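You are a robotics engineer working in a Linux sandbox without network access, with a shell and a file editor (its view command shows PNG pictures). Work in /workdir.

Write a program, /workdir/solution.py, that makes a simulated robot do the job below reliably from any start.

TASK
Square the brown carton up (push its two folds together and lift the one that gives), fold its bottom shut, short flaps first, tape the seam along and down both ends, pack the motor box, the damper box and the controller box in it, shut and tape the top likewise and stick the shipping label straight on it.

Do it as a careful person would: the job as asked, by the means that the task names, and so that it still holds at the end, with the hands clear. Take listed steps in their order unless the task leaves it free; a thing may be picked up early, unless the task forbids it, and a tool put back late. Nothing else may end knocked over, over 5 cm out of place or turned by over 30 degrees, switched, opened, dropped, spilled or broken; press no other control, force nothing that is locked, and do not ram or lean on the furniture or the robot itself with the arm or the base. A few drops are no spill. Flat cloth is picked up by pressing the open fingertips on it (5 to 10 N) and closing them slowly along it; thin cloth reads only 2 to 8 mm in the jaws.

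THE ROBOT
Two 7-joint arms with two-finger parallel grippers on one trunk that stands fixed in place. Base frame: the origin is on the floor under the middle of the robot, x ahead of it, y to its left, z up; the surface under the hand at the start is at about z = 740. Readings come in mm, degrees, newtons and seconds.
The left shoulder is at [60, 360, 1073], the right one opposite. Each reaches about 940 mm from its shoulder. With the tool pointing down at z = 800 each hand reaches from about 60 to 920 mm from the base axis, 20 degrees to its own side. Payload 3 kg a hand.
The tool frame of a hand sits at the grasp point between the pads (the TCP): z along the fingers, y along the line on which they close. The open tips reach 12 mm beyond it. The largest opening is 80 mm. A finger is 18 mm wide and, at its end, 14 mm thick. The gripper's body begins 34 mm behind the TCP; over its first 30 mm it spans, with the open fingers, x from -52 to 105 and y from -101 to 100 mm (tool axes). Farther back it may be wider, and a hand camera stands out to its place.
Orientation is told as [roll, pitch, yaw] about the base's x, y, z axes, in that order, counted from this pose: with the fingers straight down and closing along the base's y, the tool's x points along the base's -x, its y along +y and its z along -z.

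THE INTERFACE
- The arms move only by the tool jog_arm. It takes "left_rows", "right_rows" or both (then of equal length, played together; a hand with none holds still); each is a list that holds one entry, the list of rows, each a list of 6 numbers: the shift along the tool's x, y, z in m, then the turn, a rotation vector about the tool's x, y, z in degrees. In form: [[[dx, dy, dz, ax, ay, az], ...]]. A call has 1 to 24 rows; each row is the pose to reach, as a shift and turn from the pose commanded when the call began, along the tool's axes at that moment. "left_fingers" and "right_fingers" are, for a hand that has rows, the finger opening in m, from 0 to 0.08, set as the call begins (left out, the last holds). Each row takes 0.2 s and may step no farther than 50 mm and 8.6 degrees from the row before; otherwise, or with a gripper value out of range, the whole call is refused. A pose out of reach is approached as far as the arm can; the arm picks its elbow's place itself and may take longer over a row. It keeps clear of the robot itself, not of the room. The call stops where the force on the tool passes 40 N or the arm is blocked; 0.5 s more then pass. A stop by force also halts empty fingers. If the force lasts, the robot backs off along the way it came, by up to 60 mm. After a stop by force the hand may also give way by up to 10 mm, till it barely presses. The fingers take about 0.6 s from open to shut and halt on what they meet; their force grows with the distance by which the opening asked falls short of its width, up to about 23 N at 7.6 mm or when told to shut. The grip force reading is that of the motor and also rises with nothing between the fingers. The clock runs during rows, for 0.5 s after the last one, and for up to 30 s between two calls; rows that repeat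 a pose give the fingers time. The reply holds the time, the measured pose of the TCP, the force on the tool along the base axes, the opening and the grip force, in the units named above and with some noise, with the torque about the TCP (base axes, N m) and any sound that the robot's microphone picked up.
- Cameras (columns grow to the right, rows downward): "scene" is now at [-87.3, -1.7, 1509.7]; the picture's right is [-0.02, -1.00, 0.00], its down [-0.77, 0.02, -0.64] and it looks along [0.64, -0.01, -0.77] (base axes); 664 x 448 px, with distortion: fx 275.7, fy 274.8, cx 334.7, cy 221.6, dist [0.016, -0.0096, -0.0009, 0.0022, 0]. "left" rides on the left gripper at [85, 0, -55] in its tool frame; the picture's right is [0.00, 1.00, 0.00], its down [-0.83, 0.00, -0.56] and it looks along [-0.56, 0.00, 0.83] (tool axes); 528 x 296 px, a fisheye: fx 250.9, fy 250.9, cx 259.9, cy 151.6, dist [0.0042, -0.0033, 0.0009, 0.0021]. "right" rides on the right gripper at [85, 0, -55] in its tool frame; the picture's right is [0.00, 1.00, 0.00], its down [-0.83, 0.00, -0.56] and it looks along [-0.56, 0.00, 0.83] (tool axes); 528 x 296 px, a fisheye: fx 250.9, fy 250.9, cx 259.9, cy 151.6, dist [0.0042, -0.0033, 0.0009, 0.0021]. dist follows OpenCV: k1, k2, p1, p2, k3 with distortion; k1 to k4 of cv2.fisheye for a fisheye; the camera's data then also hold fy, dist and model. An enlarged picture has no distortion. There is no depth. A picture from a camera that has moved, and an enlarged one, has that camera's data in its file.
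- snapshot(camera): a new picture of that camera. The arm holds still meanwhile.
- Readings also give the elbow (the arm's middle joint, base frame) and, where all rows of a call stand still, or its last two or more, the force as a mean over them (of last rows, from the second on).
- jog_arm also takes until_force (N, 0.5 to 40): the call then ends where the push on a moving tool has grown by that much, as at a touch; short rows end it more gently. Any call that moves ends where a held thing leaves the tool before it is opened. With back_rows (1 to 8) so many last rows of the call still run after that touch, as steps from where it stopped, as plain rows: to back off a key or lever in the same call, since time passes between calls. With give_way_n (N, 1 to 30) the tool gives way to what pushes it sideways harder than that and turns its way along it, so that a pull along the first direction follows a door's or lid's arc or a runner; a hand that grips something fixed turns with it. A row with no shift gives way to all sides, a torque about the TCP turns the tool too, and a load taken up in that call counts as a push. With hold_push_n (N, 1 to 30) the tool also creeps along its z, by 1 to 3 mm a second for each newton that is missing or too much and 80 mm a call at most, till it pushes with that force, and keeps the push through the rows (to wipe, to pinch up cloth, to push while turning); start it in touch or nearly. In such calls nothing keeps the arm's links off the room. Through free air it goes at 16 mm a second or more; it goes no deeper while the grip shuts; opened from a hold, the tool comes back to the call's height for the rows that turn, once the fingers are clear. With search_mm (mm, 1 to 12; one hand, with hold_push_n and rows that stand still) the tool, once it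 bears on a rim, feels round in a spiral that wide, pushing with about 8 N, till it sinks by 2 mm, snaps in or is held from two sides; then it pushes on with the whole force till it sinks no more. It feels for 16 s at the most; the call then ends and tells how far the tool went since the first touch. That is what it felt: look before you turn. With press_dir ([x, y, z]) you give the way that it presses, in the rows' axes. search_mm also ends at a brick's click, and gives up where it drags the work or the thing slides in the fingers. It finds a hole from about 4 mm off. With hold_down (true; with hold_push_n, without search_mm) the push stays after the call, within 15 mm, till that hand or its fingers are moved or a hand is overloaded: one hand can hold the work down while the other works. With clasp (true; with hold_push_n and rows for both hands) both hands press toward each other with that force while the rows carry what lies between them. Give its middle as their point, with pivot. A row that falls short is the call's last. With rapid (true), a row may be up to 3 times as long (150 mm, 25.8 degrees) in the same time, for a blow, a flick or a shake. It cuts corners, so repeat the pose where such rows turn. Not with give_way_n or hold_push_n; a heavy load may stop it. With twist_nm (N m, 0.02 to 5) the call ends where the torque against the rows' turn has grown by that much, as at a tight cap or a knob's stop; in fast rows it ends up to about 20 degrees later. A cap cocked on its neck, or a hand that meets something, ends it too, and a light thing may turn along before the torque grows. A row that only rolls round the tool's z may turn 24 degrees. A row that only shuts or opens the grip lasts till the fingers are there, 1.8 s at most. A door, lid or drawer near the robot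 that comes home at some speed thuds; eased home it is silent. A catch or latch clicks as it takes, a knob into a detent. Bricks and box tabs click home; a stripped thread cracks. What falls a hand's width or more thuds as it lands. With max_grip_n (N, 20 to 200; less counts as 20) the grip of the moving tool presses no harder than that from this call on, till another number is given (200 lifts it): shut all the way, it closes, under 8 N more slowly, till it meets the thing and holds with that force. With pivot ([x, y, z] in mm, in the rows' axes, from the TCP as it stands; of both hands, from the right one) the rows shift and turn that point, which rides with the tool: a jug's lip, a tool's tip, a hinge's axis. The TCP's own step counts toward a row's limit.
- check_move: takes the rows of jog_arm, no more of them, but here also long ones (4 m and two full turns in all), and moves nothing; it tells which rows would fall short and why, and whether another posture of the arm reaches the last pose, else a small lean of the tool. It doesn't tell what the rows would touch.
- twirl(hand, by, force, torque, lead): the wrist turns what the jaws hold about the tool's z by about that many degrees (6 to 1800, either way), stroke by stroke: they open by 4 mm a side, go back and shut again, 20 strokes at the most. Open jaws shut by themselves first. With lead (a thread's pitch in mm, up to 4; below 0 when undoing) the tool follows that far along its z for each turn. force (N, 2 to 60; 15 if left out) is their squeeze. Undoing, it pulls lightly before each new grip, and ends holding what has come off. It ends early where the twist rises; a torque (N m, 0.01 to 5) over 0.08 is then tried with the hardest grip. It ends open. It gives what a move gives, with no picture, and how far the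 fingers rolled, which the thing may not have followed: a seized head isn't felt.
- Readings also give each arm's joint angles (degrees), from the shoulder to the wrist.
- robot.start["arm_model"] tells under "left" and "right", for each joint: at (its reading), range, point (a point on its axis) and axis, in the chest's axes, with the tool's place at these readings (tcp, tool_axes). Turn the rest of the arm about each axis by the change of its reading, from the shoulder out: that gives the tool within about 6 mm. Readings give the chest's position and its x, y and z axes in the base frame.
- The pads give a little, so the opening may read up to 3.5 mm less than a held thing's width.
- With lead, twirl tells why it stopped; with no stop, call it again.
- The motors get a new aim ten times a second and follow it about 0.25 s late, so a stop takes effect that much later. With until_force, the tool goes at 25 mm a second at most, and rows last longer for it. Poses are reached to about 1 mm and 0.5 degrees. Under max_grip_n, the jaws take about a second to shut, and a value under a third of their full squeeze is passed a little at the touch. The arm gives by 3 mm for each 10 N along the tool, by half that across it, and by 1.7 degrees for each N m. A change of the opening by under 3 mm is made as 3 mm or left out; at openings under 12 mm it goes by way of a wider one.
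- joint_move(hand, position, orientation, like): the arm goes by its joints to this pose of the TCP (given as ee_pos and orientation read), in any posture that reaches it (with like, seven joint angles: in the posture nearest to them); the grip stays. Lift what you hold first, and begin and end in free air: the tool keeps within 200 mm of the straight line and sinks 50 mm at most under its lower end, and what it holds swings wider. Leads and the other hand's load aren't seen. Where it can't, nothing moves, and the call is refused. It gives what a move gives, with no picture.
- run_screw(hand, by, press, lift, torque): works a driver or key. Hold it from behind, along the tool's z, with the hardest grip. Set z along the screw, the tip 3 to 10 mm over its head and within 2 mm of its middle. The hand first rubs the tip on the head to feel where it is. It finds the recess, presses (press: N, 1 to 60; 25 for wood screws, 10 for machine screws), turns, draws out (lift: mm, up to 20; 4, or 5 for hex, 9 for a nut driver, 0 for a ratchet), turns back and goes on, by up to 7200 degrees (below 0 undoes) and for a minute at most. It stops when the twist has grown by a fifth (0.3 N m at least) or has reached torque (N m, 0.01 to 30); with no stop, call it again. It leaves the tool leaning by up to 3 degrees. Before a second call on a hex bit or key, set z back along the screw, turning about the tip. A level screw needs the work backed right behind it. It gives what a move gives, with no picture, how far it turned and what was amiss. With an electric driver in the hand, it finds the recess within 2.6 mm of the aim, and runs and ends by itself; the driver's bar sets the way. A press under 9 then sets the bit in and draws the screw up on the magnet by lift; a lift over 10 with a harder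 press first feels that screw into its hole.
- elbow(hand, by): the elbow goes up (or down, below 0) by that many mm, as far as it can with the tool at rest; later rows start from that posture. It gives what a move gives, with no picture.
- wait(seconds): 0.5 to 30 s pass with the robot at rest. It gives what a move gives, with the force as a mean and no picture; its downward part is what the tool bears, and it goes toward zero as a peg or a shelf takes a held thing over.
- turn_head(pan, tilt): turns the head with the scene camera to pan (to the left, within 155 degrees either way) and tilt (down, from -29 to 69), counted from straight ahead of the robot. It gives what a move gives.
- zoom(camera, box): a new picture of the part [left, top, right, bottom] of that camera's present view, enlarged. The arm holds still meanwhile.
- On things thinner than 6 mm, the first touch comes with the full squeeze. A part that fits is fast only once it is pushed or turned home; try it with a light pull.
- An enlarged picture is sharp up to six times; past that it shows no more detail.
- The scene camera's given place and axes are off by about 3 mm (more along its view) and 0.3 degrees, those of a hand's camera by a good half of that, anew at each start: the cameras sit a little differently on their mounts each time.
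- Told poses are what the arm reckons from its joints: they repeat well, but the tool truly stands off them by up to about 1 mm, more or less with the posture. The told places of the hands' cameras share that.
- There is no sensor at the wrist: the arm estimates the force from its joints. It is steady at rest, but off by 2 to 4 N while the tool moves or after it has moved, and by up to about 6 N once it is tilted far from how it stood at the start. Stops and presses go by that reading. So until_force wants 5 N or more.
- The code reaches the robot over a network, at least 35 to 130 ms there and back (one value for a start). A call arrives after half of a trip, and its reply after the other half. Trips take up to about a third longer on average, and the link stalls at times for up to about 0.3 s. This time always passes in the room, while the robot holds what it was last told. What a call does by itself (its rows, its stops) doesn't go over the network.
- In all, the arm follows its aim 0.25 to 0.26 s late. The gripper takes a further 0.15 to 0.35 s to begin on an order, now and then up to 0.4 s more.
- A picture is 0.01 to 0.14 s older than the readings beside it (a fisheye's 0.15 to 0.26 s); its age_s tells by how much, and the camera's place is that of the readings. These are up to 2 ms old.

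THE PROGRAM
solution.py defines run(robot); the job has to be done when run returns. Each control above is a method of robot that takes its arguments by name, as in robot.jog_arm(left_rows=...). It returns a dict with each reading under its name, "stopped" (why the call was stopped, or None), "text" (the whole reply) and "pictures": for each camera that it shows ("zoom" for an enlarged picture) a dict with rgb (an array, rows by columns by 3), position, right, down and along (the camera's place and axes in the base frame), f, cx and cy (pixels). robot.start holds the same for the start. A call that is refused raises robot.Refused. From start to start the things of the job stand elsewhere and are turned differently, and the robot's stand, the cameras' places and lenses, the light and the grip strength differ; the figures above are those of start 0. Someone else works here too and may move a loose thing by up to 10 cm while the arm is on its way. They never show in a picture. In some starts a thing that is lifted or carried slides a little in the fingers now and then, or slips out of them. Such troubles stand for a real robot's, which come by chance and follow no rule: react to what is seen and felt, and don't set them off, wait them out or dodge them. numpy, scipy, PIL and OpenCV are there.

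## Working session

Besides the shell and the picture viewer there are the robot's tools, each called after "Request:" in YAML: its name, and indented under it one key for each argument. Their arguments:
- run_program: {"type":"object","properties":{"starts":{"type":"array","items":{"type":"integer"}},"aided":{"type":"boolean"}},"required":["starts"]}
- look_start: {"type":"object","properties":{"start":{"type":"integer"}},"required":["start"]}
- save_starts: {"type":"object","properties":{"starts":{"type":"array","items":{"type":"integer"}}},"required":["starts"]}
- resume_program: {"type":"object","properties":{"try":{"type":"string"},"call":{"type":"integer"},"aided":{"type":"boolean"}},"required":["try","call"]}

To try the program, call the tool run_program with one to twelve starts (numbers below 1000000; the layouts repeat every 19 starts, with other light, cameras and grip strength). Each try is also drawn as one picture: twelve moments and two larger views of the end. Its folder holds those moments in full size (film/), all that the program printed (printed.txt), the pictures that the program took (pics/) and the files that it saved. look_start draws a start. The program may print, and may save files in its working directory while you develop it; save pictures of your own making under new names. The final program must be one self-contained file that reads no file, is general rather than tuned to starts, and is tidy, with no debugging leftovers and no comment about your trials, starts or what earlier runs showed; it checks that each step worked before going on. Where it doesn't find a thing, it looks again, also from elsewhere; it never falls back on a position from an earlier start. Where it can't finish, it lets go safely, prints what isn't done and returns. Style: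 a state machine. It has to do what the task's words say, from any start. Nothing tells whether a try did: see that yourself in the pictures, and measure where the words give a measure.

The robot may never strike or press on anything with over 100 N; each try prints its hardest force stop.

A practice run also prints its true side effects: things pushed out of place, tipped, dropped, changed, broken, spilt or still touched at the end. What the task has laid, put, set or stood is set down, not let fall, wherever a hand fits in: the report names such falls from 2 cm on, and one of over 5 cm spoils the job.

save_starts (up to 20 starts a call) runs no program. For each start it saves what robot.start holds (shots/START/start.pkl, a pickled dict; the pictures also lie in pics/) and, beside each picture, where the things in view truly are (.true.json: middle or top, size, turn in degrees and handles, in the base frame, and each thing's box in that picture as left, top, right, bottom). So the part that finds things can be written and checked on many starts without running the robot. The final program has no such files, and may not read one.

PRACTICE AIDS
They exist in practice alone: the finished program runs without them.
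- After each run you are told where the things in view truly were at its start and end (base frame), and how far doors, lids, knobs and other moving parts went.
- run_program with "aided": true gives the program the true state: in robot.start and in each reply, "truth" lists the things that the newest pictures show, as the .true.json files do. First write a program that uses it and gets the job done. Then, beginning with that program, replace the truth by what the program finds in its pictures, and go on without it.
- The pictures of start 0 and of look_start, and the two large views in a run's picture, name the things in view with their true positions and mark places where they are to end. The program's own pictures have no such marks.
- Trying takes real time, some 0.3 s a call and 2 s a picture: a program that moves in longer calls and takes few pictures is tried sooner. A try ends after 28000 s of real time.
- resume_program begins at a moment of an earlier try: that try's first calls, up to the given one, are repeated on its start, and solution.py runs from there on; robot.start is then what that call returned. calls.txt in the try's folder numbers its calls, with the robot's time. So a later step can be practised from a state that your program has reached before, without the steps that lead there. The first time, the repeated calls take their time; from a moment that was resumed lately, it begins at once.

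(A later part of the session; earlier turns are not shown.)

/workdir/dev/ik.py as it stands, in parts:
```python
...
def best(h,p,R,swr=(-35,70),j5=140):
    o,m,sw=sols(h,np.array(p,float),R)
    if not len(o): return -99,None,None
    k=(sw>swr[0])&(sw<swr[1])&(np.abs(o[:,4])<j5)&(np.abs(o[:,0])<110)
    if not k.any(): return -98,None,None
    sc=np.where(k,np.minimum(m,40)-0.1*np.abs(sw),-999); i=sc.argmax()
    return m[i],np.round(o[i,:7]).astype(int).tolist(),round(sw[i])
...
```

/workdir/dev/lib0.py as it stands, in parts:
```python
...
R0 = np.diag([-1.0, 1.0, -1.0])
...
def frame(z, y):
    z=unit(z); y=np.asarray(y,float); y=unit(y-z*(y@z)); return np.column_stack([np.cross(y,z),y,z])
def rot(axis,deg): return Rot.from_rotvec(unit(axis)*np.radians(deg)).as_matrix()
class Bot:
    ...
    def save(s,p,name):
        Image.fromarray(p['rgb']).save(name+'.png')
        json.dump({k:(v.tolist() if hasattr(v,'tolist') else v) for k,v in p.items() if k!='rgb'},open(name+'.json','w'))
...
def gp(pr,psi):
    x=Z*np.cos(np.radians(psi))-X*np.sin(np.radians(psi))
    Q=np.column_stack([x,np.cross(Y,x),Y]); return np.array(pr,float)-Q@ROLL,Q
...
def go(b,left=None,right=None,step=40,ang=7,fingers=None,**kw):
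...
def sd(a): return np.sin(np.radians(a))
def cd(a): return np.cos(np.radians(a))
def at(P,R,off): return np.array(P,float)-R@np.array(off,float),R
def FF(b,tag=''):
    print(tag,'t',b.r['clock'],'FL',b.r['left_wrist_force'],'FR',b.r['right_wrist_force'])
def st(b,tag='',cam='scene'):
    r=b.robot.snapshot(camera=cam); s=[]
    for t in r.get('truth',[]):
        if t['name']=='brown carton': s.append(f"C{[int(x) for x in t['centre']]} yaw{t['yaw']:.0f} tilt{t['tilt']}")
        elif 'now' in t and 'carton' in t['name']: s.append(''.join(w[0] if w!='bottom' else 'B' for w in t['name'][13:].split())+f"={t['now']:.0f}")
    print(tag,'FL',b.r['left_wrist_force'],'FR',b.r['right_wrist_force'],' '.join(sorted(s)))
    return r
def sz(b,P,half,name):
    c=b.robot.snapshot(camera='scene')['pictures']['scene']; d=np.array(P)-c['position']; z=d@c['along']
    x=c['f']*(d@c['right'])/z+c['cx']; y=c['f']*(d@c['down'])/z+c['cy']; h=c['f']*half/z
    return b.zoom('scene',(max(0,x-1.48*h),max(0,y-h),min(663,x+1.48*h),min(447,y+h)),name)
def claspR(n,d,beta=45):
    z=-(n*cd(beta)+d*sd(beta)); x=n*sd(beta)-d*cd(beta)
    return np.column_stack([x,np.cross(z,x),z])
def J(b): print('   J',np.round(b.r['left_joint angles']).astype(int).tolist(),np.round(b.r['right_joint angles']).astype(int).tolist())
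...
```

View /workdir/tmp/m.png

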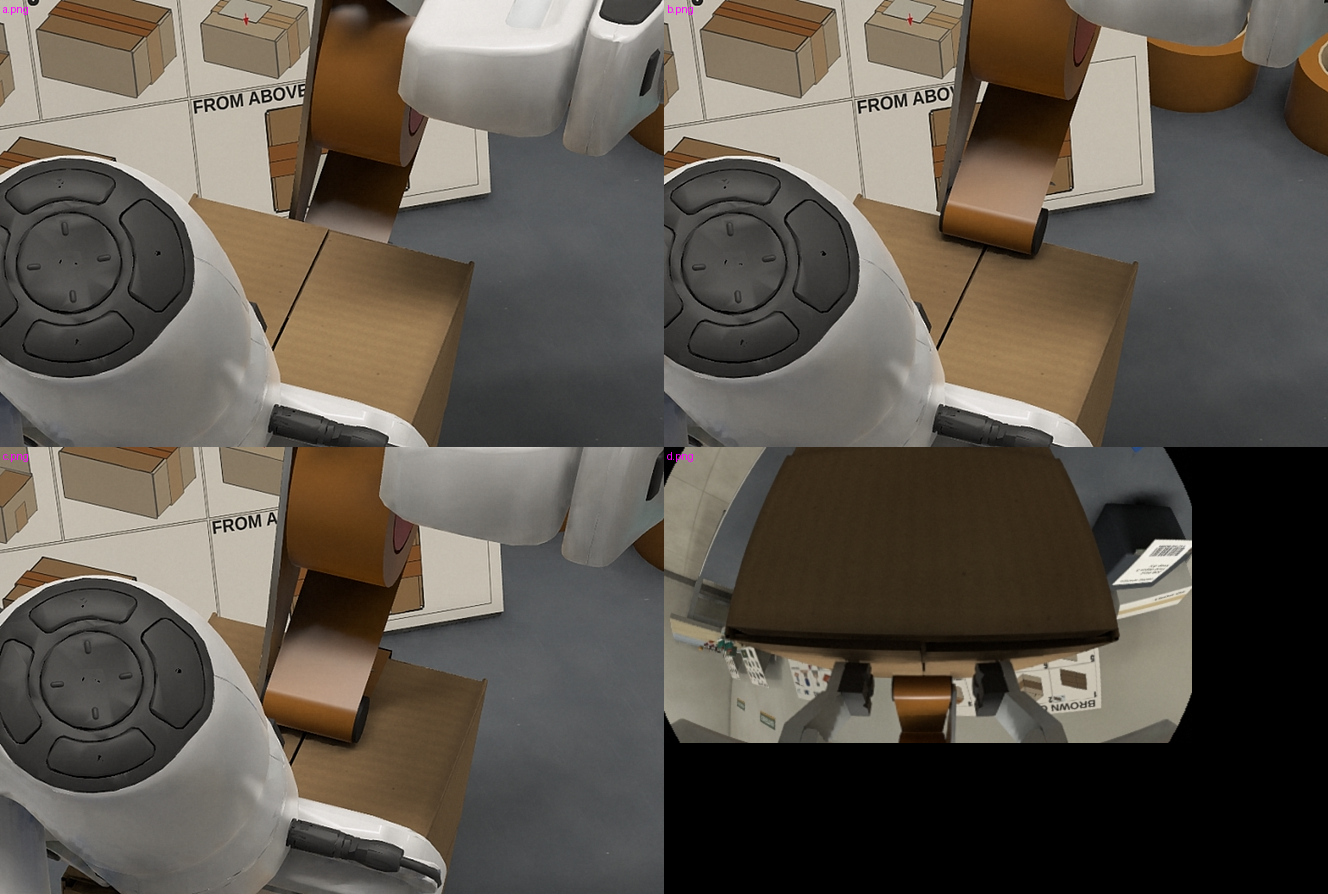

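```bash
cd /workdir; cat > dev/t.py <<'E'
def run(robot):
    b=Bot(robot)
    M=np.array([535,-252,917.]); e=np.array([cd(-35),sd(-35),0]); n=np.cross(Z,e); W=rot(Z,-35)
    def G(x,z,psi=0):
        p,Q=gp([x,0,z],psi); return M+W@p,W@Q
    b.cmd['right']=G(40,11)
    RL=frame(-Z*cd(35)+e*sd(35),n); L=lambda z: at(M-88*e+z*Z,RL,[7.5,0,11.5]); b.cmd['left']=L(-2)
    go(b,left=[L(10)],step=4); st(b,'up10')
    go(b,left=[L(60)],step=20); st(b,'up60')
    F=lambda y,z: at(M+10*e+n*y+z*Z,claspR(n,Z,50),[-7.8,0,10.8])
    p,R=b.cmd['left']
    go(b,left=[(p+130*n+30*Z,R),F(110,70),F(58,20)],fingers={'left':60}); go(b,left=[F(58,-1)],step=4); st(b,'hold'); J(b)
    go(b,right=[G(-100,11,50)],step=6,ang=3); st(b,'end'); J(b); sz(b,M,160,'a')
    go(b,right=[G(-110-10*sd(a),2+10*cd(a),52) for a in (0,20,40,60,80)]+[G(-120,0,52)],step=4); st(b,'edge')
    go(b,right=[G(-120,-45,52)],step=5); st(b,'down'); sz(b,M-80*e,160,'b'); J(b)
    for psi in (44,36,28,20):
        bl=lambda q: 26*cd(q)-11.5*sd(q)
        go(b,right=[G(-109.5-max(10.5,bl(psi)),-45,psi)],step=3,ang=3); FF(b,psi)
    go(b,right=[G(-170,-30,20)],step=5); st(b,'off'); sz(b,M-80*e,160,'c')
E
python dev/dry.py 5 2>&1 | grep DRY; cat dev/lib0.py dev/t.py > solution.py
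```

```text
(no output)
```

Request:
resume_program:
  try: "036_start5"
  call: 145
  aided: true

```text
start 5: the program ran to its end; ended at 277 s after 11 calls; force stops 0; side effects: ship carton back bottom is still touched; ship gun is still touched; picture: runs/037_start5/film.png
truly, at the start (base frame, mm): brown carton middle [605.0, -264.0, 742.0], turned -85.0 degrees; motor box middle [489.0, -48.0, 765.0], turned 121.0 degrees; brown carton inside top [561.0, -268.0, 818.0], turned -85.0 degrees; damper box middle [478.0, 47.0, 757.0], turned 40.0 degrees; controller box middle [583.0, 98.0, 755.0], turned 84.0 degrees; shipping label middle [697.0, -33.0, 815.0], turned -106.0 degrees; brown carton back bottom flap middle [529.0, -421.0, 751.0], turned to 0.0 degrees (shut 90.0, open 0.0); brown carton back wall middle [618.0, -414.0, 751.0], turned to 178.0 degrees (shut 90.0, open 0.0); brown carton front bottom flap middle [517.0, -272.0, 742.0], turned to 0.0 degrees (shut 90.0, open 0.0); landing cloth middle [545.0, 239.0, 760.0], its own corners [[571.0, 339.0, 741.0], [606.0, 260.0, 756.0], [576.0, 188.0, 782.0], [428.0, 276.0, 741.0]], 23% lying open; brown carton left bottom flap middle [518.0, -236.0, 748.0], turned to 0.0 degrees (shut 90.0, open 0.0); brown carton back top flap middle [706.0, -406.0, 751.0], turned to 0.0 degrees (shut 90.0, open 0.0); brown carton left wall middle [603.0, -229.0, 748.0], turned to 2.0 degrees (shut 90.0, open 0.0); brown carton front top flap middle [694.0, -257.0, 742.0], turned to 0.0 degrees (shut 90.0, open 0.0); label feeder middle [723.0, -40.0, 777.0], turned -106.0 degrees; brown carton left top flap middle [687.0, -222.0, 748.0], turned to 0.0 degrees (shut 90.0, open 0.0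)
truly, at the end (base frame, mm): brown carton middle [490.0, -314.0, 866.0], turned -35.0 degrees; motor box middle [489.0, -48.0, 765.0], turned 121.0 degrees; brown carton inside top [534.0, -251.0, 911.0], turned -35.0 degrees; damper box middle [478.0, 47.0, 757.0], turned 40.0 degrees; controller box middle [583.0, 98.0, 755.0], turned 84.0 degrees; shipping label middle [694.0, -22.0, 815.0], turned -112.0 degrees; brown carton back bottom flap middle [558.0, -221.0, 917.0], turned to 90.3 degrees (shut 90.0, open 0.0); red tape gun middle [398.0, -158.0, 1061.0], turned -35.0 degrees; brown carton back wall middle [580.0, -189.0, 866.0], turned to 91.2 degrees (shut 90.0, open 0.0); brown carton right bottom flap middle [596.0, -293.0, 913.0], turned to 90.6 degrees (shut 90.0, open 0.0); brown carton front bottom flap middle [512.0, -282.0, 917.0], turned to 90.3 degrees (shut 90.0, open 0.0); brown carton left bottom flap middle [474.0, -210.0, 913.0], turned to 90.4 degrees (shut 90.0, open 0.0); brown carton right wall middle [627.0, -315.0, 866.0], turned to 88.8 degrees (shut 90.0, open 0.0); brown carton back top flap middle [579.0, -190.0, 778.0], turned to 1.4 degrees (shut 90.0, open 0.0); brown carton left wall middle [443.0, -188.0, 866.0], turned to 88.8 degrees (shut 90.0, open 0.0); brown carton left top flap middle [444.0, -188.0, 781.0], turned to 1.4 degrees (shut 90.0, open 0.0)
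truly, parts that move: brown carton back bottom flap turns from 90 (shut) to 0 (open) degrees: 0 at the start, 0 to 90.3 on the way, 90.3 at the end; brown carton back wall turns from 90 (shut) to 0 (open) degrees: 178 at the start, 91.1 to 178 on the way, 91.2 at the end; brown carton front bottom flap turns from 90 (shut) to 0 (open) degrees: 0 at the start, 0 to 90.4 on the way, 90.3 at the end; brown carton left bottom flap turns from 90 (shut) to 0 (open) degrees: 0 at the start, 0 to 90.4 on the way, 90.4 at the end; brown carton back top flap turns from 90 (shut) to 0 (open) degrees: 0 at the start, 0 to 1.4 on the way, 1.4 at the end; brown carton left wall turns from 90 (shut) to 0 (open) degrees: 2 at the start, 2 to 88.9 on the way, 88.8 at the end; brown carton front top flap turns from 90 (shut) to 0 (open) degrees: 0 at the start, 0 to 1.6 on the way, 1.4 at the end; brown carton left top flap turns from 90 (shut) to 0 (open) degrees: 0 at the start, 0 to 1.5 on the way, 1.4 at the end
up10 FL [0.0, 0.1, -1.6] FR [0.6, -5.3, -1.1] C[490, -314, 866] yaw-35 tilt90 bBf=90 btf=1 bw=91 fBf=90 ftf=1 lBf=90 ltf=1 lw=89 rBf=90
up60 FL [-1.2, -0.7, -0.4] FR [0.8, -5.4, -0.2] C[490, -314, 866] yaw-35 tilt90 bBf=90 bw=91 fBf=90 ftf=1 lBf=90 ltf=1 lw=89 rBf=90 rw=89
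hold FL [-7.3, 4.5, 29.9] FR [-0.3, -4.8, -1.9] C[490, -314, 866] yaw-35 tilt90 bBf=90 btf=1 bw=91 fBf=90 lBf=90 lw=89 rBf=90 rtf=-0 rw=89
   J [3, 66, 59, 72, -13, 58, -82] [-6, -6, -5, 142, 108, 73, 41]
NOTE ['heard: rip, rip']
NOTE ['heard: rip, rip, rip']
SHORT ["right hand out of reach, approached as far as the arm can: row 1 (row 1: the arm would meet the robot's body; short by 6.0 mm and 1.0 degrees)"]
STOP None
 t 276.9 | l [584.6, -199.2, 933.4] [0.1, -40.4, -124.7] F[-6.5, 4.1, 29.7] w60.1 | r [365.7, -133.7, 1071.9] [89.7, 42.4, -35.0] F[1.0, -3.6, -0.8] w22.3 
   J [3, 66, 59, 72, -13, 58, -82] [60, -51, -40, 174, 142, 34, -47]
 FL [-6.5, 4.1, 29.7] FR [1.0, -3.6, -0.8] C[490, -314, 866] yaw-35 tilt90 bBf=90 btf=1 bw=91 fBf=90 lBf=90 lw=89 rBf=91 rtf=-0 rw=89
```

```bash
cd /workdir; cat > tmp/lay.py <<'E'
import sys; sys.path.insert(0,'/workdir/dev')
from lib0 import *; import ik, itertools
def steps(cx,cy,a,zt):
    M=np.array([cx,cy,zt],float); W=rot(Z,a); e=W@X; n=W@Y
    def G(x,z,psi=0):
        p,Q=gp([x,0,z],psi); return M+W@p,W@Q
    def S(s,a,r,t=15):
        m=s*e; R=frame(-Z*cd(t)-m*sd(t),-m); return at(M+m*(110-r*sd(a)+8*cd(a))+Z*(r*cd(a)+8*sd(a)),R,[0,47,6])
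    def F(s,x,z): return at(M+s*n*(75+x)+z*Z,claspR(s*n,Z,55),[-7.8,0,10.8])
    RL=frame(-Z*cd(35)+e*sd(35),n); L=at(M-88*e,RL,[7.5,0,11.5]); H=at(M+10*e+n*58,claspR(n,Z,50),[-7.8,0,10.8])
    sg=1 if a<5 else -1
    return dict(tape=[(L,G(135,-45,5)),(L,G(50,12,5)),(H,G(-110,12,45)),(H,G(-122,-45,45))],
      short=[(S(-sg,*w),S(sg,*w)) for w in((0,90),(90,55,20),(160,30,5))],
      long=[(F(1,*w),F(-1,*w)) for w in((20,70),(-40,0))])
def ev(cx,cy,a):
    out={}
    for zt in (917,848):
        for k,L in steps(cx,cy,a,zt).items():
            for l,r in L:
                A,B=ik.best('left',*l),ik.best('right',*r)
                g=ik.gap(A[1],B[1]) if A[1] and B[1] else (-1,'BT','BT')
                g=g[0]+(60 if g[1] in('BT','H1H2','BC') and g[2] in('BT','H1H2','BC') else 0)
                o=out.setdefault(k,[99,99,999]); o[:]=min(o[0],A[0]),min(o[1],B[0]),min(o[2],g)
    return out
if __name__=='__main__':
  for cy in(-50,-150,-250):
    for cx in(500,560,620,680):
        print(cx,cy,' | '.join(f"{a}: "+' '.join('/'.join(f'{v:.0f}' for v in o) for o in ev(cx,cy,a).values()) for a in(-60,-40,-20,0,20)))
E
python tmp/lay.py
```

```text
500 -50 -60: 33/-50/59 24/46/95 40/17/122 | -40: 35/-52/98 22/54/96 54/15/112 | -20: 32/-49/100 26/43/98 51/21/124 | 0: 33/-2/99 35/33/73 38/32/131 | 20: 31/8/92 14/12/102 29/44/121
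560 -50 -60: 29/-37/14 33/56/101 25/23/120 | -40: 40/-52/92 30/43/103 44/25/131 | -20: 40/-36/97 33/29/99 58/32/114 | 0: 37/8/93 40/11/44 48/42/120 | 20: 37/19/100 2/19/98 39/56/122
620 -50 -60: -99/-29/59 40/45/95 -99/32/59 | -40: 31/-47/87 38/28/99 30/34/128 | -20: 38/-20/90 40/-99/59 48/41/125 | 0: 38/17/95 45/-99/23 57/54/127 | 20: 40/12/65 -99/28/59 47/52/120
680 -50 -60: -99/-26/59 49/31/99 -99/40/59 | -40: 3/-36/50 43/-99/59 -99/43/59 | -20: 34/30/91 44/-99/59 36/52/121 | 0: 40/18/94 53/-99/59 47/53/122 | 20: 40/-99/59 -99/38/59 53/41/121
500 -150 -60: 30/-39/60 35/42/102 28/17/115 | -40: 39/-69/93 35/51/95 46/9/115 | -20: 35/-1/95 40/48/98 57/18/123 | 0: 40/-3/97 49/42/39 47/30/129 | 20: 28/11/86 10/0/100 40/40/128
560 -150 -60: 6/-43/17 40/54/99 -99/16/59 | -40: 35/-56/91 39/46/101 35/19/123 | -20: 39/10/91 43/36/98 49/28/120 | 0: 40/3/99 55/27/24 56/40/122 | 20: 32/21/69 -99/9/59 46/52/121
620 -150 -60: -99/-41/59 48/47/95 -99/25/59 | -40: 17/-44/92 44/33/100 17/30/123 | -20: 38/19/99 50/15/99 40/39/125 | 0: 40/13/96 54/-99/14 48/52/122 | 20: 37/18/6 -99/21/59 51/53/114
680 -150 -60: -99/-38/59 52/33/98 -99/35/59 | -40: -99/-34/59 49/4/99 -99/40/59 | -20: 23/27/101 53/-99/59 26/50/109 | 0: 40/21/70 46/-99/-31 39/56/120 | 20: 39/-99/55 -99/31/59 45/42/116
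500 -250 -60: -99/-59/59 44/41/93 -99/12/59 | -40: 33/-67/91 46/49/99 35/8/123 | -20: 40/-20/100 55/51/96 46/19/116 | 0: 40/-2/92 50/47/11 52/31/125 | 20: 26/23/53 -99/-5/59 41/40/134
560 -250 -60: -99/-57/59 48/53/97 -99/13/59 | -40: 16/-50/93 49/47/100 19/18/117 | -20: 37/-7/97 52/38/71 37/29/117 | 0: 40/7/100 44/33/-24 46/40/112 | 20: 30/32/20 -99/6/59 44/51/124
620 -250 -60: -99/-55/59 49/46/92 -99/22/59 | -40: -99/-37/59 50/33/96 -99/29/59 | -20: 24/5/93 46/20/52 25/40/117 | 0: 39/17/93 37/6/-47 37/52/119 | 20: 24/17/-31 -99/17/59 42/51/128
680 -250 -60: -99/-50/59 40/32/96 -99/32/59 | -40: -99/-23/59 41/7/98 -99/40/59 | -20: -99/15/59 37/-99/43 -99/51/59 | 0: 27/18/90 27/-99/-29 24/55/117 | 20: 5/-99/27 -99/27/59 34/40/123
```

```bash
cd /workdir; cat > tmp/lay2.py <<'E'
from lay import *
for c in((570,-100,-10),(600,-150,-10),(600,-210,-10),(625,-150,-15)):
  for zt in(917,848):
    print(c,zt)
    for l,r in steps(*c,zt)['tape']:
        print('   ',ik.best('right',*r), ik.best('right',*r,swr=(-90,110),j5=170))
E
cd tmp; python lay2.py | sed 's/np.float64//g; s/\(\.[0-9]\)[0-9]*/\1/g'; cd ..; python - <<'E'
import json
for s in range(19):
    T=json.load(open(f'shots/{s}/pics/000_scene.true.json'))['things']
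    d={t['name']:t for t in T}
    print(s,[ (k.split()[-1],[int(x) for x in d[k]['centre'][:2]],int(d[k]['yaw'])) for k in ('landing cloth','carton leaflet','red tape gun','label feeder','brown carton') if k in d])
E
```

```text
(570, -100, -10) 917
    ((53.9), [-7, 29, 14, 104, 95, 75, 42], 6) ((53.9), [-7, 29, 14, 104, 95, 75, 42], 6)
    ((52.6), [-12, 11, 20, 121, 99, 75, 42], 4) ((52.6), [-12, 11, 20, 121, 99, 75, 42], 4)
    ((14.6), [-80, 72, 111, 159, 118, 10, -47], 70) ((18.4), [-76, 80, 107, 156, 129, 2, -65], 80)
    ((12.4), [-78, 71, 100, 162, 117, 15, -56], 70) ((16.1), [-75, 83, 96, 158, 127, 5, -74], 83)
(570, -100, -10) 848
    ((53.3), [13, 35, -11, 103, 105, 85, 37], -6) ((53.3), [13, 35, -11, 103, 105, 85, 37], -6)
    ((52.4), [-9, 18, 16, 122, 100, 75, 34], 5) ((52.4), [-9, 18, 16, 122, 100, 75, 34], 5)
    ((13.4), [-77, 69, 97, 161, 112, 17, -53], 69) ((16.5), [-75, 82, 94, 157, 119, 6, -66], 82)
    ((7.1), [-106, 3, 129, 167, 122, 80, -34], 2) ((15.5), [-74, 82, 83, 158, 111, 11, -70], 82)
(600, -150, -10) 917
    ((49.5), [16, 34, -20, 98, 104, 91, 46], -11) ((49.5), [16, 34, -20, 98, 104, 91, 46], -11)
    ((57.6), [18, 15, -19, 116, 100, 86, 44], -5) ((57.6), [18, 15, -19, 116, 100, 86, 44], -5)
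    ((7.6), [19, -26, -6, 166, 107, 73, -8], 3) ((16.6), [-78, 82, 79, 150, -131, -15, -191], 81)
    ((6.1), [18, -17, -6, 168, 109, 78, -18], 2) ((6.1), [18, -17, -6, 168, 109, 78, -18], 2)
(600, -150, -10) 848
    ((48.5), [8, 40, -11, 96, 102, 89, 40], -7) ((48.5), [8, 40, -11, 96, 102, 89, 40], -7)
    ((57.6), [0, 21, 1, 116, 98, 83, 37], 0) ((57.6), [0, 21, 1, 116, 98, 83, 37], 0)
    ((8.2), [9, -12, 2, 166, 109, 81, -20], 0) ((8.2), [9, -12, 2, 166, 109, 81, -20], 0)
    ((8.9), [-57, -1, 68, 165, 111, 85, -30], -1) ((8.9), [-57, -1, 68, 165, 111, 85, -30], -1)
(600, -210, -10) 917
    ((48.8), [6, 34, -16, 97, 99, 94, 46], -9) ((48.8), [6, 34, -16, 97, 99, 94, 46], -9)
    ((58.3), [-12, 15, 6, 116, 92, 86, 44], 2) ((58.3), [-12, 15, 6, 116, 92, 86, 44], 2)
    ((5.9), [-10, -28, 9, 168, 98, 88, -5], -4) ((5.9), [-10, -28, 9, 168, 98, 88, -5], -4)
    ((4.7), [13, -19, -15, 169, 96, 82, -17], 5) ((4.7), [13, -19, -15, 169, 96, 82, -17], 5)
(600, -210, -10) 848
    ((47.7), [-9, 40, 2, 95, 91, 87, 40], 2) ((47.7), [-9, 40, 2, 95, 91, 87, 40], 2)
    ((57.8), [21, 24, -31, 116, 101, 97, 38], -12) ((57.8), [21, 24, -31, 116, 101, 97, 38], -12)
    ((6.9), [-21, -14, 19, 167, 99, 91, -18], -4) ((6.9), [-21, -14, 19, 167, 99, 91, -18], -4)
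    ((8.1), [-107, 3, 104, 166, 96, 85, -30], 3) ((8.1), [-107, 3, 104, 166, 96, 85, -30], 3)
(625, -150, -15) 917
    ((48.4), [11, 34, -15, 96, 105, 85, 46], -8) ((48.4), [11, 34, -15, 96, 105, 85, 46], -8)
    ((59.3), [15, 16, -16, 115, 103, 81, 44], -4) ((59.3), [15, 16, -16, 115, 103, 81, 44], -4)
    ((11.5), [24, -22, -7, 162, 115, 68, -11], 3) ((20.2), [-80, 79, 107, 154, 112, 3, -47], 79)
    ((9.7), [19, -13, -2, 164, 119, 75, -20], 0) ((18.5), [-79, 80, 97, 155, 113, 6, -58], 80)
(625, -150, -15) 848
    ((47.4), [4, 40, -6, 95, 103, 83, 40], -4) ((47.4), [4, 40, -6, 95, 103, 83, 40], -4)
    ((59.2), [0, 22, 1, 115, 102, 79, 37], 0) ((59.2), [0, 22, 1, 115, 102, 79, 37], 0)
    ((11.6), [17, -9, -1, 162, 118, 76, -22], 0) ((11.6), [17, -9, -1, 162, 118, 76, -22], 0)
    ((12.3), [-41, 3, 56, 162, 118, 79, -32], 3) ((12.3), [-41, 3, 56, 162, 118, 79, -32], 3)Traceback (most recent call last):
  File "<stdin>", line 5, in <module>
KeyError: 'yaw'
```

```bash
cd /workdir; cat > tmp/lay.py <<'E'
import sys; sys.path.insert(0,'/workdir/dev')
from lib0 import *; import ik, itertools
def steps(cx,cy,a,zt,az=130):
    M=np.array([cx,cy,zt],float); W=rot(Z,a); e=W@X; n=W@Y
    def G(x,z,psi=0):
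        p,Q=gp([x,0,z],psi); return M+W@p,W@Q
    def F(s,x,z): return at(M+s*n*(75+x)+z*Z,claspR(s*n,Z,60),[-7.8,0,10.8])
    d=W@np.array([cd(az),sd(az),0])
    L=at(M-65*e,claspR(d,Z,55),[-7.8,0,10.8]); H=at(M+30*e+n*58,claspR(n,Z,55),[-7.8,0,10.8])
    return dict(tape=[(L,G(135,-45,0)),(L,G(50,12,0)),(H,G(-110,12,45)),(H,G(-125,-45,45))],
      long=[(F(1,*w),F(-1,*w)) for w in((20,70),(-40,0))])
def ev(cx,cy,a):
    out={}
    for zt in (917,848):
        for k,L in steps(cx,cy,a,zt).items():
            for l,r in L:
                A,B=ik.best('left',*l),ik.best('right',*r,swr=(-25,40))
                g=ik.gap(A[1],B[1]) if A[1] and B[1] else (-1,'BT','BT')
                g=g[0]+(60 if g[1] in('BT','H1H2','BC') and g[2] in('BT','H1H2','BC') else 0)
                o=out.setdefault(k,[99,99,999]); o[:]=min(o[0],A[0]),min(o[1],B[0]),min(o[2],g)
    return out
if __name__=='__main__':
  for cy in(-80,-150,-220,-280):
    for cx in(530,570,610,640):
        print(cx,cy,' | '.join(f"{a}: "+' '.join('/'.join(f'{v:.0f}' for v in o) for o in ev(cx,cy,a).values()) for a in(0,10,20,30)))
E
python tmp/lay.py; python - <<'E'
import json
for s in range(19):
    T=json.load(open(f'shots/{s}/pics/000_scene.true.json'))['things']
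    d={t['name']:t for t in T}
    print(s,*[ f"{k.split()[0][:4]} {int(d[k]['centre'][0])},{int(d[k]['centre'][1])}/{int(d[k].get('yaw',0))}" for k in ('landing cloth','red tape gun','label feeder','brown carton','motor box','damper box','controller box') if k in d],sep='  ')
E
```

```text
530 -80 0: 40/-0/112 45/37/124 | 10: 40/4/116 40/42/122 | 20: 40/13/117 38/47/125 | 30: 37/23/115 35/52/113
570 -80 0: 40/6/117 52/43/121 | 10: 40/11/116 47/50/111 | 20: 39/20/116 42/55/120 | 30: 40/15/113 40/56/126
610 -80 0: 41/13/115 56/50/118 | 10: 41/19/110 54/58/127 | 20: 40/11/116 49/55/133 | 30: 40/-99/59 44/49/120
640 -80 0: 41/18/121 51/57/123 | 10: 41/13/116 54/56/117 | 20: 40/-99/59 53/50/113 | 30: 40/-99/59 46/43/126
530 -150 0: 40/-3/118 52/36/122 | 10: 41/6/115 47/40/120 | 20: 39/15/107 43/44/124 | 30: 40/29/117 40/49/117
570 -150 0: 41/4/113 55/42/122 | 10: 40/12/114 54/47/116 | 20: 41/22/116 47/52/128 | 30: 40/20/90 41/57/121
610 -150 0: 41/11/113 49/50/116 | 10: 40/19/110 52/56/116 | 20: 40/15/116 50/56/125 | 30: 40/-99/59 43/50/119
640 -150 0: 40/17/107 45/56/125 | 10: 40/16/109 48/57/122 | 20: 40/-99/59 50/51/126 | 30: 40/-99/59 46/44/121
530 -220 0: 41/-1/117 52/36/125 | 10: 40/10/117 51/40/123 | 20: 40/23/115 44/43/121 | 30: 40/33/73 40/48/115
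570 -220 0: 40/6/114 47/42/113 | 10: 40/16/120 50/46/118 | 20: 42/29/116 47/51/127 | 30: 40/21/64 41/56/127
610 -220 0: 40/13/109 41/49/125 | 10: 40/23/118 45/55/121 | 20: 46/15/101 47/55/121 | 30: 42/-99/59 45/49/121
640 -220 0: 35/18/118 36/56/125 | 10: 40/15/115 40/56/121 | 20: 43/-99/59 43/50/115 | 30: 40/-99/59 45/43/124
530 -280 0: 40/5/110 45/37/122 | 10: 44/18/116 47/40/127 | 20: 43/29/111 46/44/125 | 30: 40/32/59 41/48/127
570 -280 0: 40/11/118 39/42/117 | 10: 43/23/114 42/47/124 | 20: 41/28/90 45/52/113 | 30: 39/20/30 44/55/125
610 -280 0: 32/17/116 33/50/117 | 10: 39/24/122 36/55/123 | 20: 39/13/54 40/54/126 | 30: 33/-99/59 41/48/126
640 -280 0: 25/21/113 26/57/119 | 10: 32/12/119 31/54/123 | 20: 34/-99/59 34/48/118 | 30: 28/-99/59 36/42/121
0  land 495,389/0  labe 701,168/-53  brow 576,-64/-103  moto 430,62/165  damp 417,157/-59  cont 529,243/60
1  land 495,389/0  red 592,-467/3  labe 699,161/-73  brow 431,-106/-86  moto 466,61/-87  damp 433,173/-52  cont 552,187/121
2  red 518,-567/5  labe 621,100/-96  brow 423,-189/-91  moto 383,-15/-86  damp 543,-23/125  cont 412,149/49
3  land 595,239/0  labe 780,37/-80  brow 587,-268/-88  moto 621,96/25  damp 525,32/79  cont 577,-67/75
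4  land 545,389/0  red 649,-423/12  brow 579,-89/-70  moto 551,87/-105  damp 463,248/-79  cont 570,234/-155
5  land 545,239/0  labe 723,-40/-106  brow 605,-264/-85  moto 489,-48/121  damp 478,47/40  cont 583,98/84
6  land 645,239/0  red 719,-633/-6  labe 858,-20/-96  brow 763,-235/-91  moto 605,-23/107  damp 589,74/-15  cont 708,-13/90
7  land 495,439/0  red 598,-372/4  brow 513,-38/-84  moto 549,139/103  damp 426,315/-177  cont 436,162/-165
8  land 645,289/0  labe 857,67/-121  brow 710,-211/-106  moto 546,-1/170  damp 595,153/38  cont 706,139/-164
9  land 545,389/0  red 596,-459/31  labe 738,151/-97  brow 638,-94/-77  moto 510,65/148  damp 456,223/-165  cont 604,165/85
10  land 495,289/0  labe 641,38/-87  brow 612,-234/-74  moto 476,-3/-20  damp 389,149/-12  cont 486,114/130
11  land 595,289/0  labe 759,74/-83  brow 595,-273/-94  moto 498,40/14  damp 607,142/-35  cont 580,-63/157
12  land 495,289/0  red 587,-584/-13  labe 688,92/-56  moto 392,-155/-166  damp 426,98/-112  cont 551,109/107
13  land 595,239/0  moto 486,-31/13  damp 485,60/-35  cont 604,16/-109
14  land 645,239/0  labe 820,71/-65  brow 591,-304/-75  moto 571,-37/-41  damp 616,75/-177  cont 723,-76/121
15  land 595,289/0  red 660,-573/11  labe 793,58/-85  brow 723,-158/-93  moto 499,-25/-103  damp 505,152/55  cont 609,59/-87
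16  land 545,339/0  labe 729,36/-99  brow 524,-113/-83  moto 469,102/-123  damp 526,216/89  cont 573,78/-50
17  land 445,239/0  red 499,-628/5  labe 616,5/-90  brow 465,-240/-90  moto 637,-131/-54  damp 384,66/-169  cont 460,-72/76
18  land 445,389/0  labe 640,146/-54  brow 523,-67/-86  moto 333,97/139  damp 363,200/145  cont 476,135/-130
```

```bash
cd /workdir; cat >> dev/lib0.py <<'E'
def axes(a): W=rot(Z,a); return W@X,W@Y,W
def carry(b,M0,a0,M1,a1,lift=8):
    e,n,W=axes(a0); g=M0+75*n+55*Z-25*e; R=W@R0
    go(b,left=[(g+60*Z,R)],fingers={'left':40}); go(b,left=[(g,R)],step=15); go(b,left=[(g,R)],fingers={'left':0})
    off=R.T@(M0-g); Q=rot(Z,a1)@R0
    go(b,left=[at(M0+lift*Z,R,off),at(M1+lift*Z,Q,off),at(M1,Q,off)],step=10,ang=4)
    p,R=b.cmd['left']; go(b,left=[(p,R)],fingers={'left':40}); go(b,left=[(p+50*Z,R),(p+90*Z-80*X+40*Y,R)]); st(b,'free')
def longs(b,M,a):
    e,n,W=axes(a)
    def F(s,x,z): return at(M+s*n*(75+x)+z*Z,claspR(s*n,Z,55),[-7.8,0,10.8])
    def both(W,**k): go(b,left=[F(1,*w) for w in W],right=[F(-1,*w) for w in W],**k)
    A=lambda a,r:(-r*sd(a)+2*cd(a),r*cd(a)+2*sd(a))
    both([(60,170),(20,62)],fingers={'left':60,'right':60})
    both([A(a,r) for a,r in ((0,58),(10,58),(20,58),(35,58),(50,52),(70,42),(86,38))],step=5); st(b,88)
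    both([A(60,45),A(30,55),(20,62),(60,170)],step=20); st(b,'rel')
def take_gun(b,G,yaw):
    gx,gy,_=axes(yaw); RG=frame(-Z,gy); q=np.array([*G,769.])-42*gx-18*gy
    go(b,right=[(q+300*Z,RG),(q+40*Z,RG)],fingers={'right':50})
    go(b,right=[(q,RG)],step=15); go(b,right=[(q,RG)],fingers={'right':0}); go(b,right=[(q+200*Z,RG)],step=20)
def put_gun(b,G,yaw):
    gx,gy,_=axes(yaw); RG=frame(-Z,gy); q=np.array([*G,769.])-42*gx-18*gy
    go(b,right=[(q+250*Z,RG),(q+20*Z,RG)],step=30,ang=5); go(b,right=[(q+Z,RG)],step=6); go(b,right=[(q+Z,RG)]*2,fingers={'right':60}); go(b,right=[(q+250*Z,RG)])
E
cat > dev/t.py <<'E'
def run(robot):
    b=Bot(robot)
    M=np.array([580,-235,917.]); a=17; e,n,W=axes(a)
    go(b,right=[([560,-500,1120],rot(Z,60)@R0)],left=[([480,-100,1100],rot(Z,-60)@R0)])
    carry(b,np.array([535,-252,917.]),-35,M,a)
    longs(b,M,a)
    take_gun(b,[603,-654],11)
    d=W@np.array([cd(130),sd(130),0]); L=lambda z: at(M-65*e+z*Z,claspR(d,Z,55),[-7.8,0,10.8])
    go(b,left=[L(140),L(70)],fingers={'left':66}); go(b,left=[L(0)],step=6); st(b,'hold'); J(b)
    def G(x,z,psi=0):
        p,Q=gp([x,0,z],psi); return M+W@p,W@Q
    p,R=b.cmd['right']
    go(b,right=[(p+100*Z,R),G(150,70)],step=30,ang=5); go(b,right=[G(135,-45)],step=20); J(b)
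    go(b,right=[G(120,-45)],step=3); st(b,'wall')
    go(b,right=[G(120,0)]+[G(110+10*cd(a),2+10*sd(a)) for a in (20,40,60,80)]+[G(100,12),G(45,11)],step=5); st(b,'mid')
    F=lambda y,z: at(M+30*e+n*y+z*Z,claspR(n,Z,55),[-7.8,0,10.8])
    go(b,left=[L(30),F(110,60),F(58,20)],fingers={'left':60}); go(b,left=[F(58,1)],step=4); st(b,'hold'); J(b)
    go(b,right=[G(-100,11,48)],step=6,ang=3); st(b,'end'); J(b)
    go(b,right=[G(-110-10*sd(a),2+10*cd(a),48) for a in (0,20,40,60,80)]+[G(-120,0,48)],step=4); st(b,'edge')
    go(b,right=[G(-120,-45,48)],step=5); st(b,'down'); sz(b,M-80*e,160,'b'); J(b)
    for psi in (42,36,30,24):
        bl=lambda q: 26*cd(q)-11.5*sd(q)
        go(b,right=[G(-109.5-max(10.5,bl(psi)),-45,psi)],step=3,ang=3); FF(b,psi)
    go(b,right=[G(-160,-30,20)],step=5); st(b,'off'); sz(b,M-80*e,160,'c')
E
python dev/dry.py 5 2>&1 | grep DRY; cat dev/lib0.py dev/t.py > solution.py
```

```text
DRY line [6] gap ((59, 'BT', 'BT'), 22)
DRY line [6] gap ((67, 'BT', 'BT'), 0)
DRY line [6] gap ((75, 'BT', 'BT'), 0)
DRY line [13] right margin 12 row 20/24 [-16, 50, 4, 44, 47, 129, 42] sw 3 zmin 1028
DRY line [17] gap ((91, 'AB', 'BT'), 8)
DRY line [17] gap ((97, 'AB', 'BT'), 1)
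DRY line [18] gap ((104, 'AB', 'BT'), 11)
```

Request:
resume_program:
  try: "033_start5"
  call: 98
  aided: true

```text
start 5: the program ran to its end; ended at 243 s after 21 calls; force stops 1, the hardest at 41 N; side effects: ship carton back bottom is still touched; ship carton front bottom is still touched; ship gun is still touched; picture: runs/038_start5/film.png
truly, at the start (base frame, mm): brown carton middle [605.0, -264.0, 742.0], turned -85.0 degrees; motor box middle [489.0, -48.0, 765.0], turned 121.0 degrees; brown carton inside top [561.0, -268.0, 818.0], turned -85.0 degrees; damper box middle [478.0, 47.0, 757.0], turned 40.0 degrees; controller box middle [583.0, 98.0, 755.0], turned 84.0 degrees; shipping label middle [697.0, -33.0, 815.0], turned -106.0 degrees; brown carton back bottom flap middle [529.0, -421.0, 751.0], turned to 0.0 degrees (shut 90.0, open 0.0); brown carton back wall middle [618.0, -414.0, 751.0], turned to 178.0 degrees (shut 90.0, open 0.0); brown carton front bottom flap middle [517.0, -272.0, 742.0], turned to 0.0 degrees (shut 90.0, open 0.0); landing cloth middle [545.0, 239.0, 760.0], its own corners [[571.0, 339.0, 741.0], [606.0, 260.0, 756.0], [576.0, 188.0, 782.0], [428.0, 276.0, 741.0]], 23% lying open; brown carton left bottom flap middle [518.0, -236.0, 748.0], turned to 0.0 degrees (shut 90.0, open 0.0); brown carton back top flap middle [706.0, -406.0, 751.0], turned to 0.0 degrees (shut 90.0, open 0.0); brown carton left wall middle [603.0, -229.0, 748.0], turned to 2.0 degrees (shut 90.0, open 0.0); brown carton front top flap middle [694.0, -257.0, 742.0], turned to 0.0 degrees (shut 90.0, open 0.0); label feeder middle [723.0, -40.0, 777.0], turned -106.0 degrees; brown carton left top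 flap middle [687.0, -222.0, 748.0], turned to 0.0 degrees (shut 90.0, open 0.0)
truly, at the end (base frame, mm): brown carton middle [606.0, -330.0, 864.0], turned 17.0 degrees; motor box middle [489.0, -48.0, 765.0], turned 121.0 degrees; brown carton inside top [584.0, -258.0, 911.0], turned 17.0 degrees; damper box middle [478.0, 47.0, 757.0], turned 40.0 degrees; controller box middle [583.0, 98.0, 755.0], turned 84.0 degrees; shipping label middle [694.0, -22.0, 815.0], turned -112.0 degrees; brown carton left bottom flap middle [515.0, -279.0, 914.0], turned to 89.0 degrees (shut 90.0, open 0.0); red tape gun middle [602.0, -655.0, 969.0], turned 11.0 degrees; brown carton back bottom flap middle [574.0, -215.0, 938.0], turned to 58.8 degrees (shut 90.0, open 0.0); brown carton left wall middle [478.0, -288.0, 867.0], turned to 88.8 degrees (shut 90.0, open 0.0); brown carton front bottom flap middle [595.0, -296.0, 926.0], turned to 74.5 degrees (shut 90.0, open 0.0); brown carton back wall middle [564.0, -182.0, 869.0], turned to 91.2 degrees (shut 90.0, open 0.0); brown carton right bottom flap middle [655.0, -235.0, 914.0], turned to 88.4 degrees (shut 90.0, open 0.0); brown carton left top flap middle [478.0, -286.0, 782.0], turned to 1.4 degrees (shut 90.0, open 0.0); brown carton back top flap middle [563.0, -179.0, 780.0], turned to -0.2 degrees (shut 90.0, open 0.0); brown carton right wall middle [692.0, -223.0, 867.0], turned to 88.8 degrees (shut 90.0, open 0.0)
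truly, parts that move: brown carton back bottom flap turns from 90 (shut) to 0 (open) degrees: 0 at the start, -1.5 to 90.3 on the way, 58.8 at the end; brown carton back wall turns from 90 (shut) to 0 (open) degrees: 178 at the start, 91 to 178 on the way, 91.2 at the end; brown carton front bottom flap turns from 90 (shut) to 0 (open) degrees: 0 at the start, -1.3 to 90.3 on the way, 74.5 at the end; brown carton left bottom flap turns from 90 (shut) to 0 (open) degrees: 0 at the start, 0 to 90 on the way, 89 at the end; brown carton back top flap turns from 90 (shut) to 0 (open) degrees: 0 at the start, -0.2 to 0.8 on the way, -0.2 at the end; brown carton left wall turns from 90 (shut) to 0 (open) degrees: 2 at the start, 2 to 89 on the way, 88.8 at the end; brown carton front top flap turns from 90 (shut) to 0 (open) degrees: 0 at the start, 0 to 2.6 on the way, 1.5 at the end; brown carton left top flap turns from 90 (shut) to 0 (open) degrees: 0 at the start, 0 to 1.5 on the way, 1.4 at the end
free FL [1.2, -1.2, -0.1] FR [0.6, 1.0, 1.9] C[598, -311, 866] yaw17 tilt90 bBf=0 btf=1 bw=93 fBf=-1 ftf=2 lBf=86 ltf=2 lw=87 rBf=86 rw=87
88 FL [2.1, -5.2, 12.9] FR [-4.6, 4.5, 16.5] C[600, -312, 866] yaw17 tilt90 bBf=90 btf=0 bw=91 fBf=90 ftf=2 lBf=90 lw=89 rBf=90 rtf=-0 rw=89
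rel FL [-1.0, -0.2, -0.4] FR [-0.4, -1.5, 0.5] C[600, -312, 866] yaw17 tilt90 bBf=44 btf=0 bw=91 fBf=46 ftf=2 lBf=88 lw=89 rBf=88 rtf=-0 rw=89
STOP stopped in row 12 (left hand): the force on the tool passed its limit at 41 N (the readings are from after the stop); the commanded pose is now the measured one
 t 243.0 | l [508.5, -249.7, 950.3] [1.4, -36.0, -33.8] F[-3.1, 1.4, 6.6] w66.1 | r [565.6, -679.1, 968.0] [0.2, -0.2, 10.9] F[0.4, 0.3, -4.6] w21.8 stopped in row 12 (left hand): the force on the tool passed its limit at 41 N (the readings are from after the stop); the commanded pose is now the measured one
   J [52, 34, 1, 99, -44, 18, 58] [-6, 17, -28, 114, 11, 51, -50]
 FL [-3.1, 1.4, 6.6] FR [0.4, 0.3, -4.6] C[606, -330, 864] yaw17 tilt88 bBf=59 btf=-0 bw=91 fBf=74 lBf=89 ltf=1 lw=89 rBf=88 rw=89
```

```bash
cd /workdir; tail -6 runs/038_start5/calls.txt; python - <<'E'
from PIL import Image
im=Image.open('runs/038_start5/film.png'); im.crop((0,600,1280,1000)).save('tmp/m.png')
E
```

```text
114 233.8 s jog_arm
115 235.0 s jog_arm
116 237.7 s jog_arm
117 239.8 s jog_arm
118 243.0 s jog_arm
119 243.0 s snapshot
```

View /workdir/tmp/m.png

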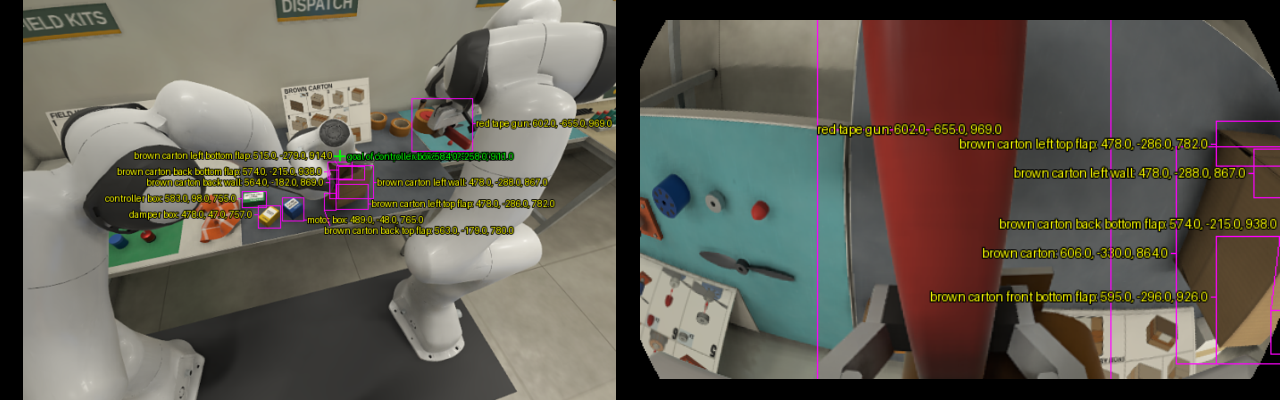

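```bash
cd /workdir; cat > dev/t.py <<'E'
def run(robot):
    b=Bot(robot)
    M=np.array([578,-240,917.]); a=17; e,n,W=axes(a)
    d=W@np.array([cd(140),sd(140),0]); L=lambda z: at(M-65*e+z*Z,claspR(d,Z,55),[7.3,0,11.3])
    go(b,left=[L(140),L(70)],fingers={'left':76}); go(b,left=[L(-2)],step=6); st(b,'hold'); J(b)
    def G(x,z,psi=0):
        p,Q=gp([x,0,z],psi); return M+W@p,W@Q
    p,R=b.cmd['right']
    go(b,right=[(p+100*Z,R),G(150,70)],step=30,ang=5); go(b,right=[G(135,-45)],step=20); J(b)
    go(b,right=[G(120,-45)],step=3); st(b,'wall')
    go(b,right=[G(120,0)]+[G(110+10*cd(a),2+10*sd(a)) for a in (20,40,60,80)]+[G(100,12),G(55,11)],step=5); st(b,'mid')
    F=lambda y,z: at(M+30*e+n*y+z*Z,claspR(n,Z,55),[7.3,0,11.3])
    go(b,left=[L(30),F(120,60),F(64,20)],fingers={'left':60}); go(b,left=[F(64,-3)],step=4); st(b,'hold'); J(b)
    go(b,right=[G(-100,11,48)],step=6,ang=3); st(b,'end'); J(b)
    go(b,right=[G(-110-10*sd(a),2+10*cd(a),48) for a in (0,20,40,60,80)]+[G(-120,0,48)],step=4); st(b,'edge')
    go(b,right=[G(-120,-45,48)],step=5); st(b,'down'); sz(b,M-80*e,160,'b'); J(b)
    for psi in (42,36,30,24):
        bl=lambda q: 26*cd(q)-11.5*sd(q)
        go(b,right=[G(-109.5-max(10.5,bl(psi)),-45,psi)],step=3,ang=3); FF(b,psi)
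    go(b,right=[G(-160,-30,20)],step=5); st(b,'off'); sz(b,M-80*e,160,'c')
E
cat dev/lib0.py dev/t.py > solution.py
```

```text
(no output)
```

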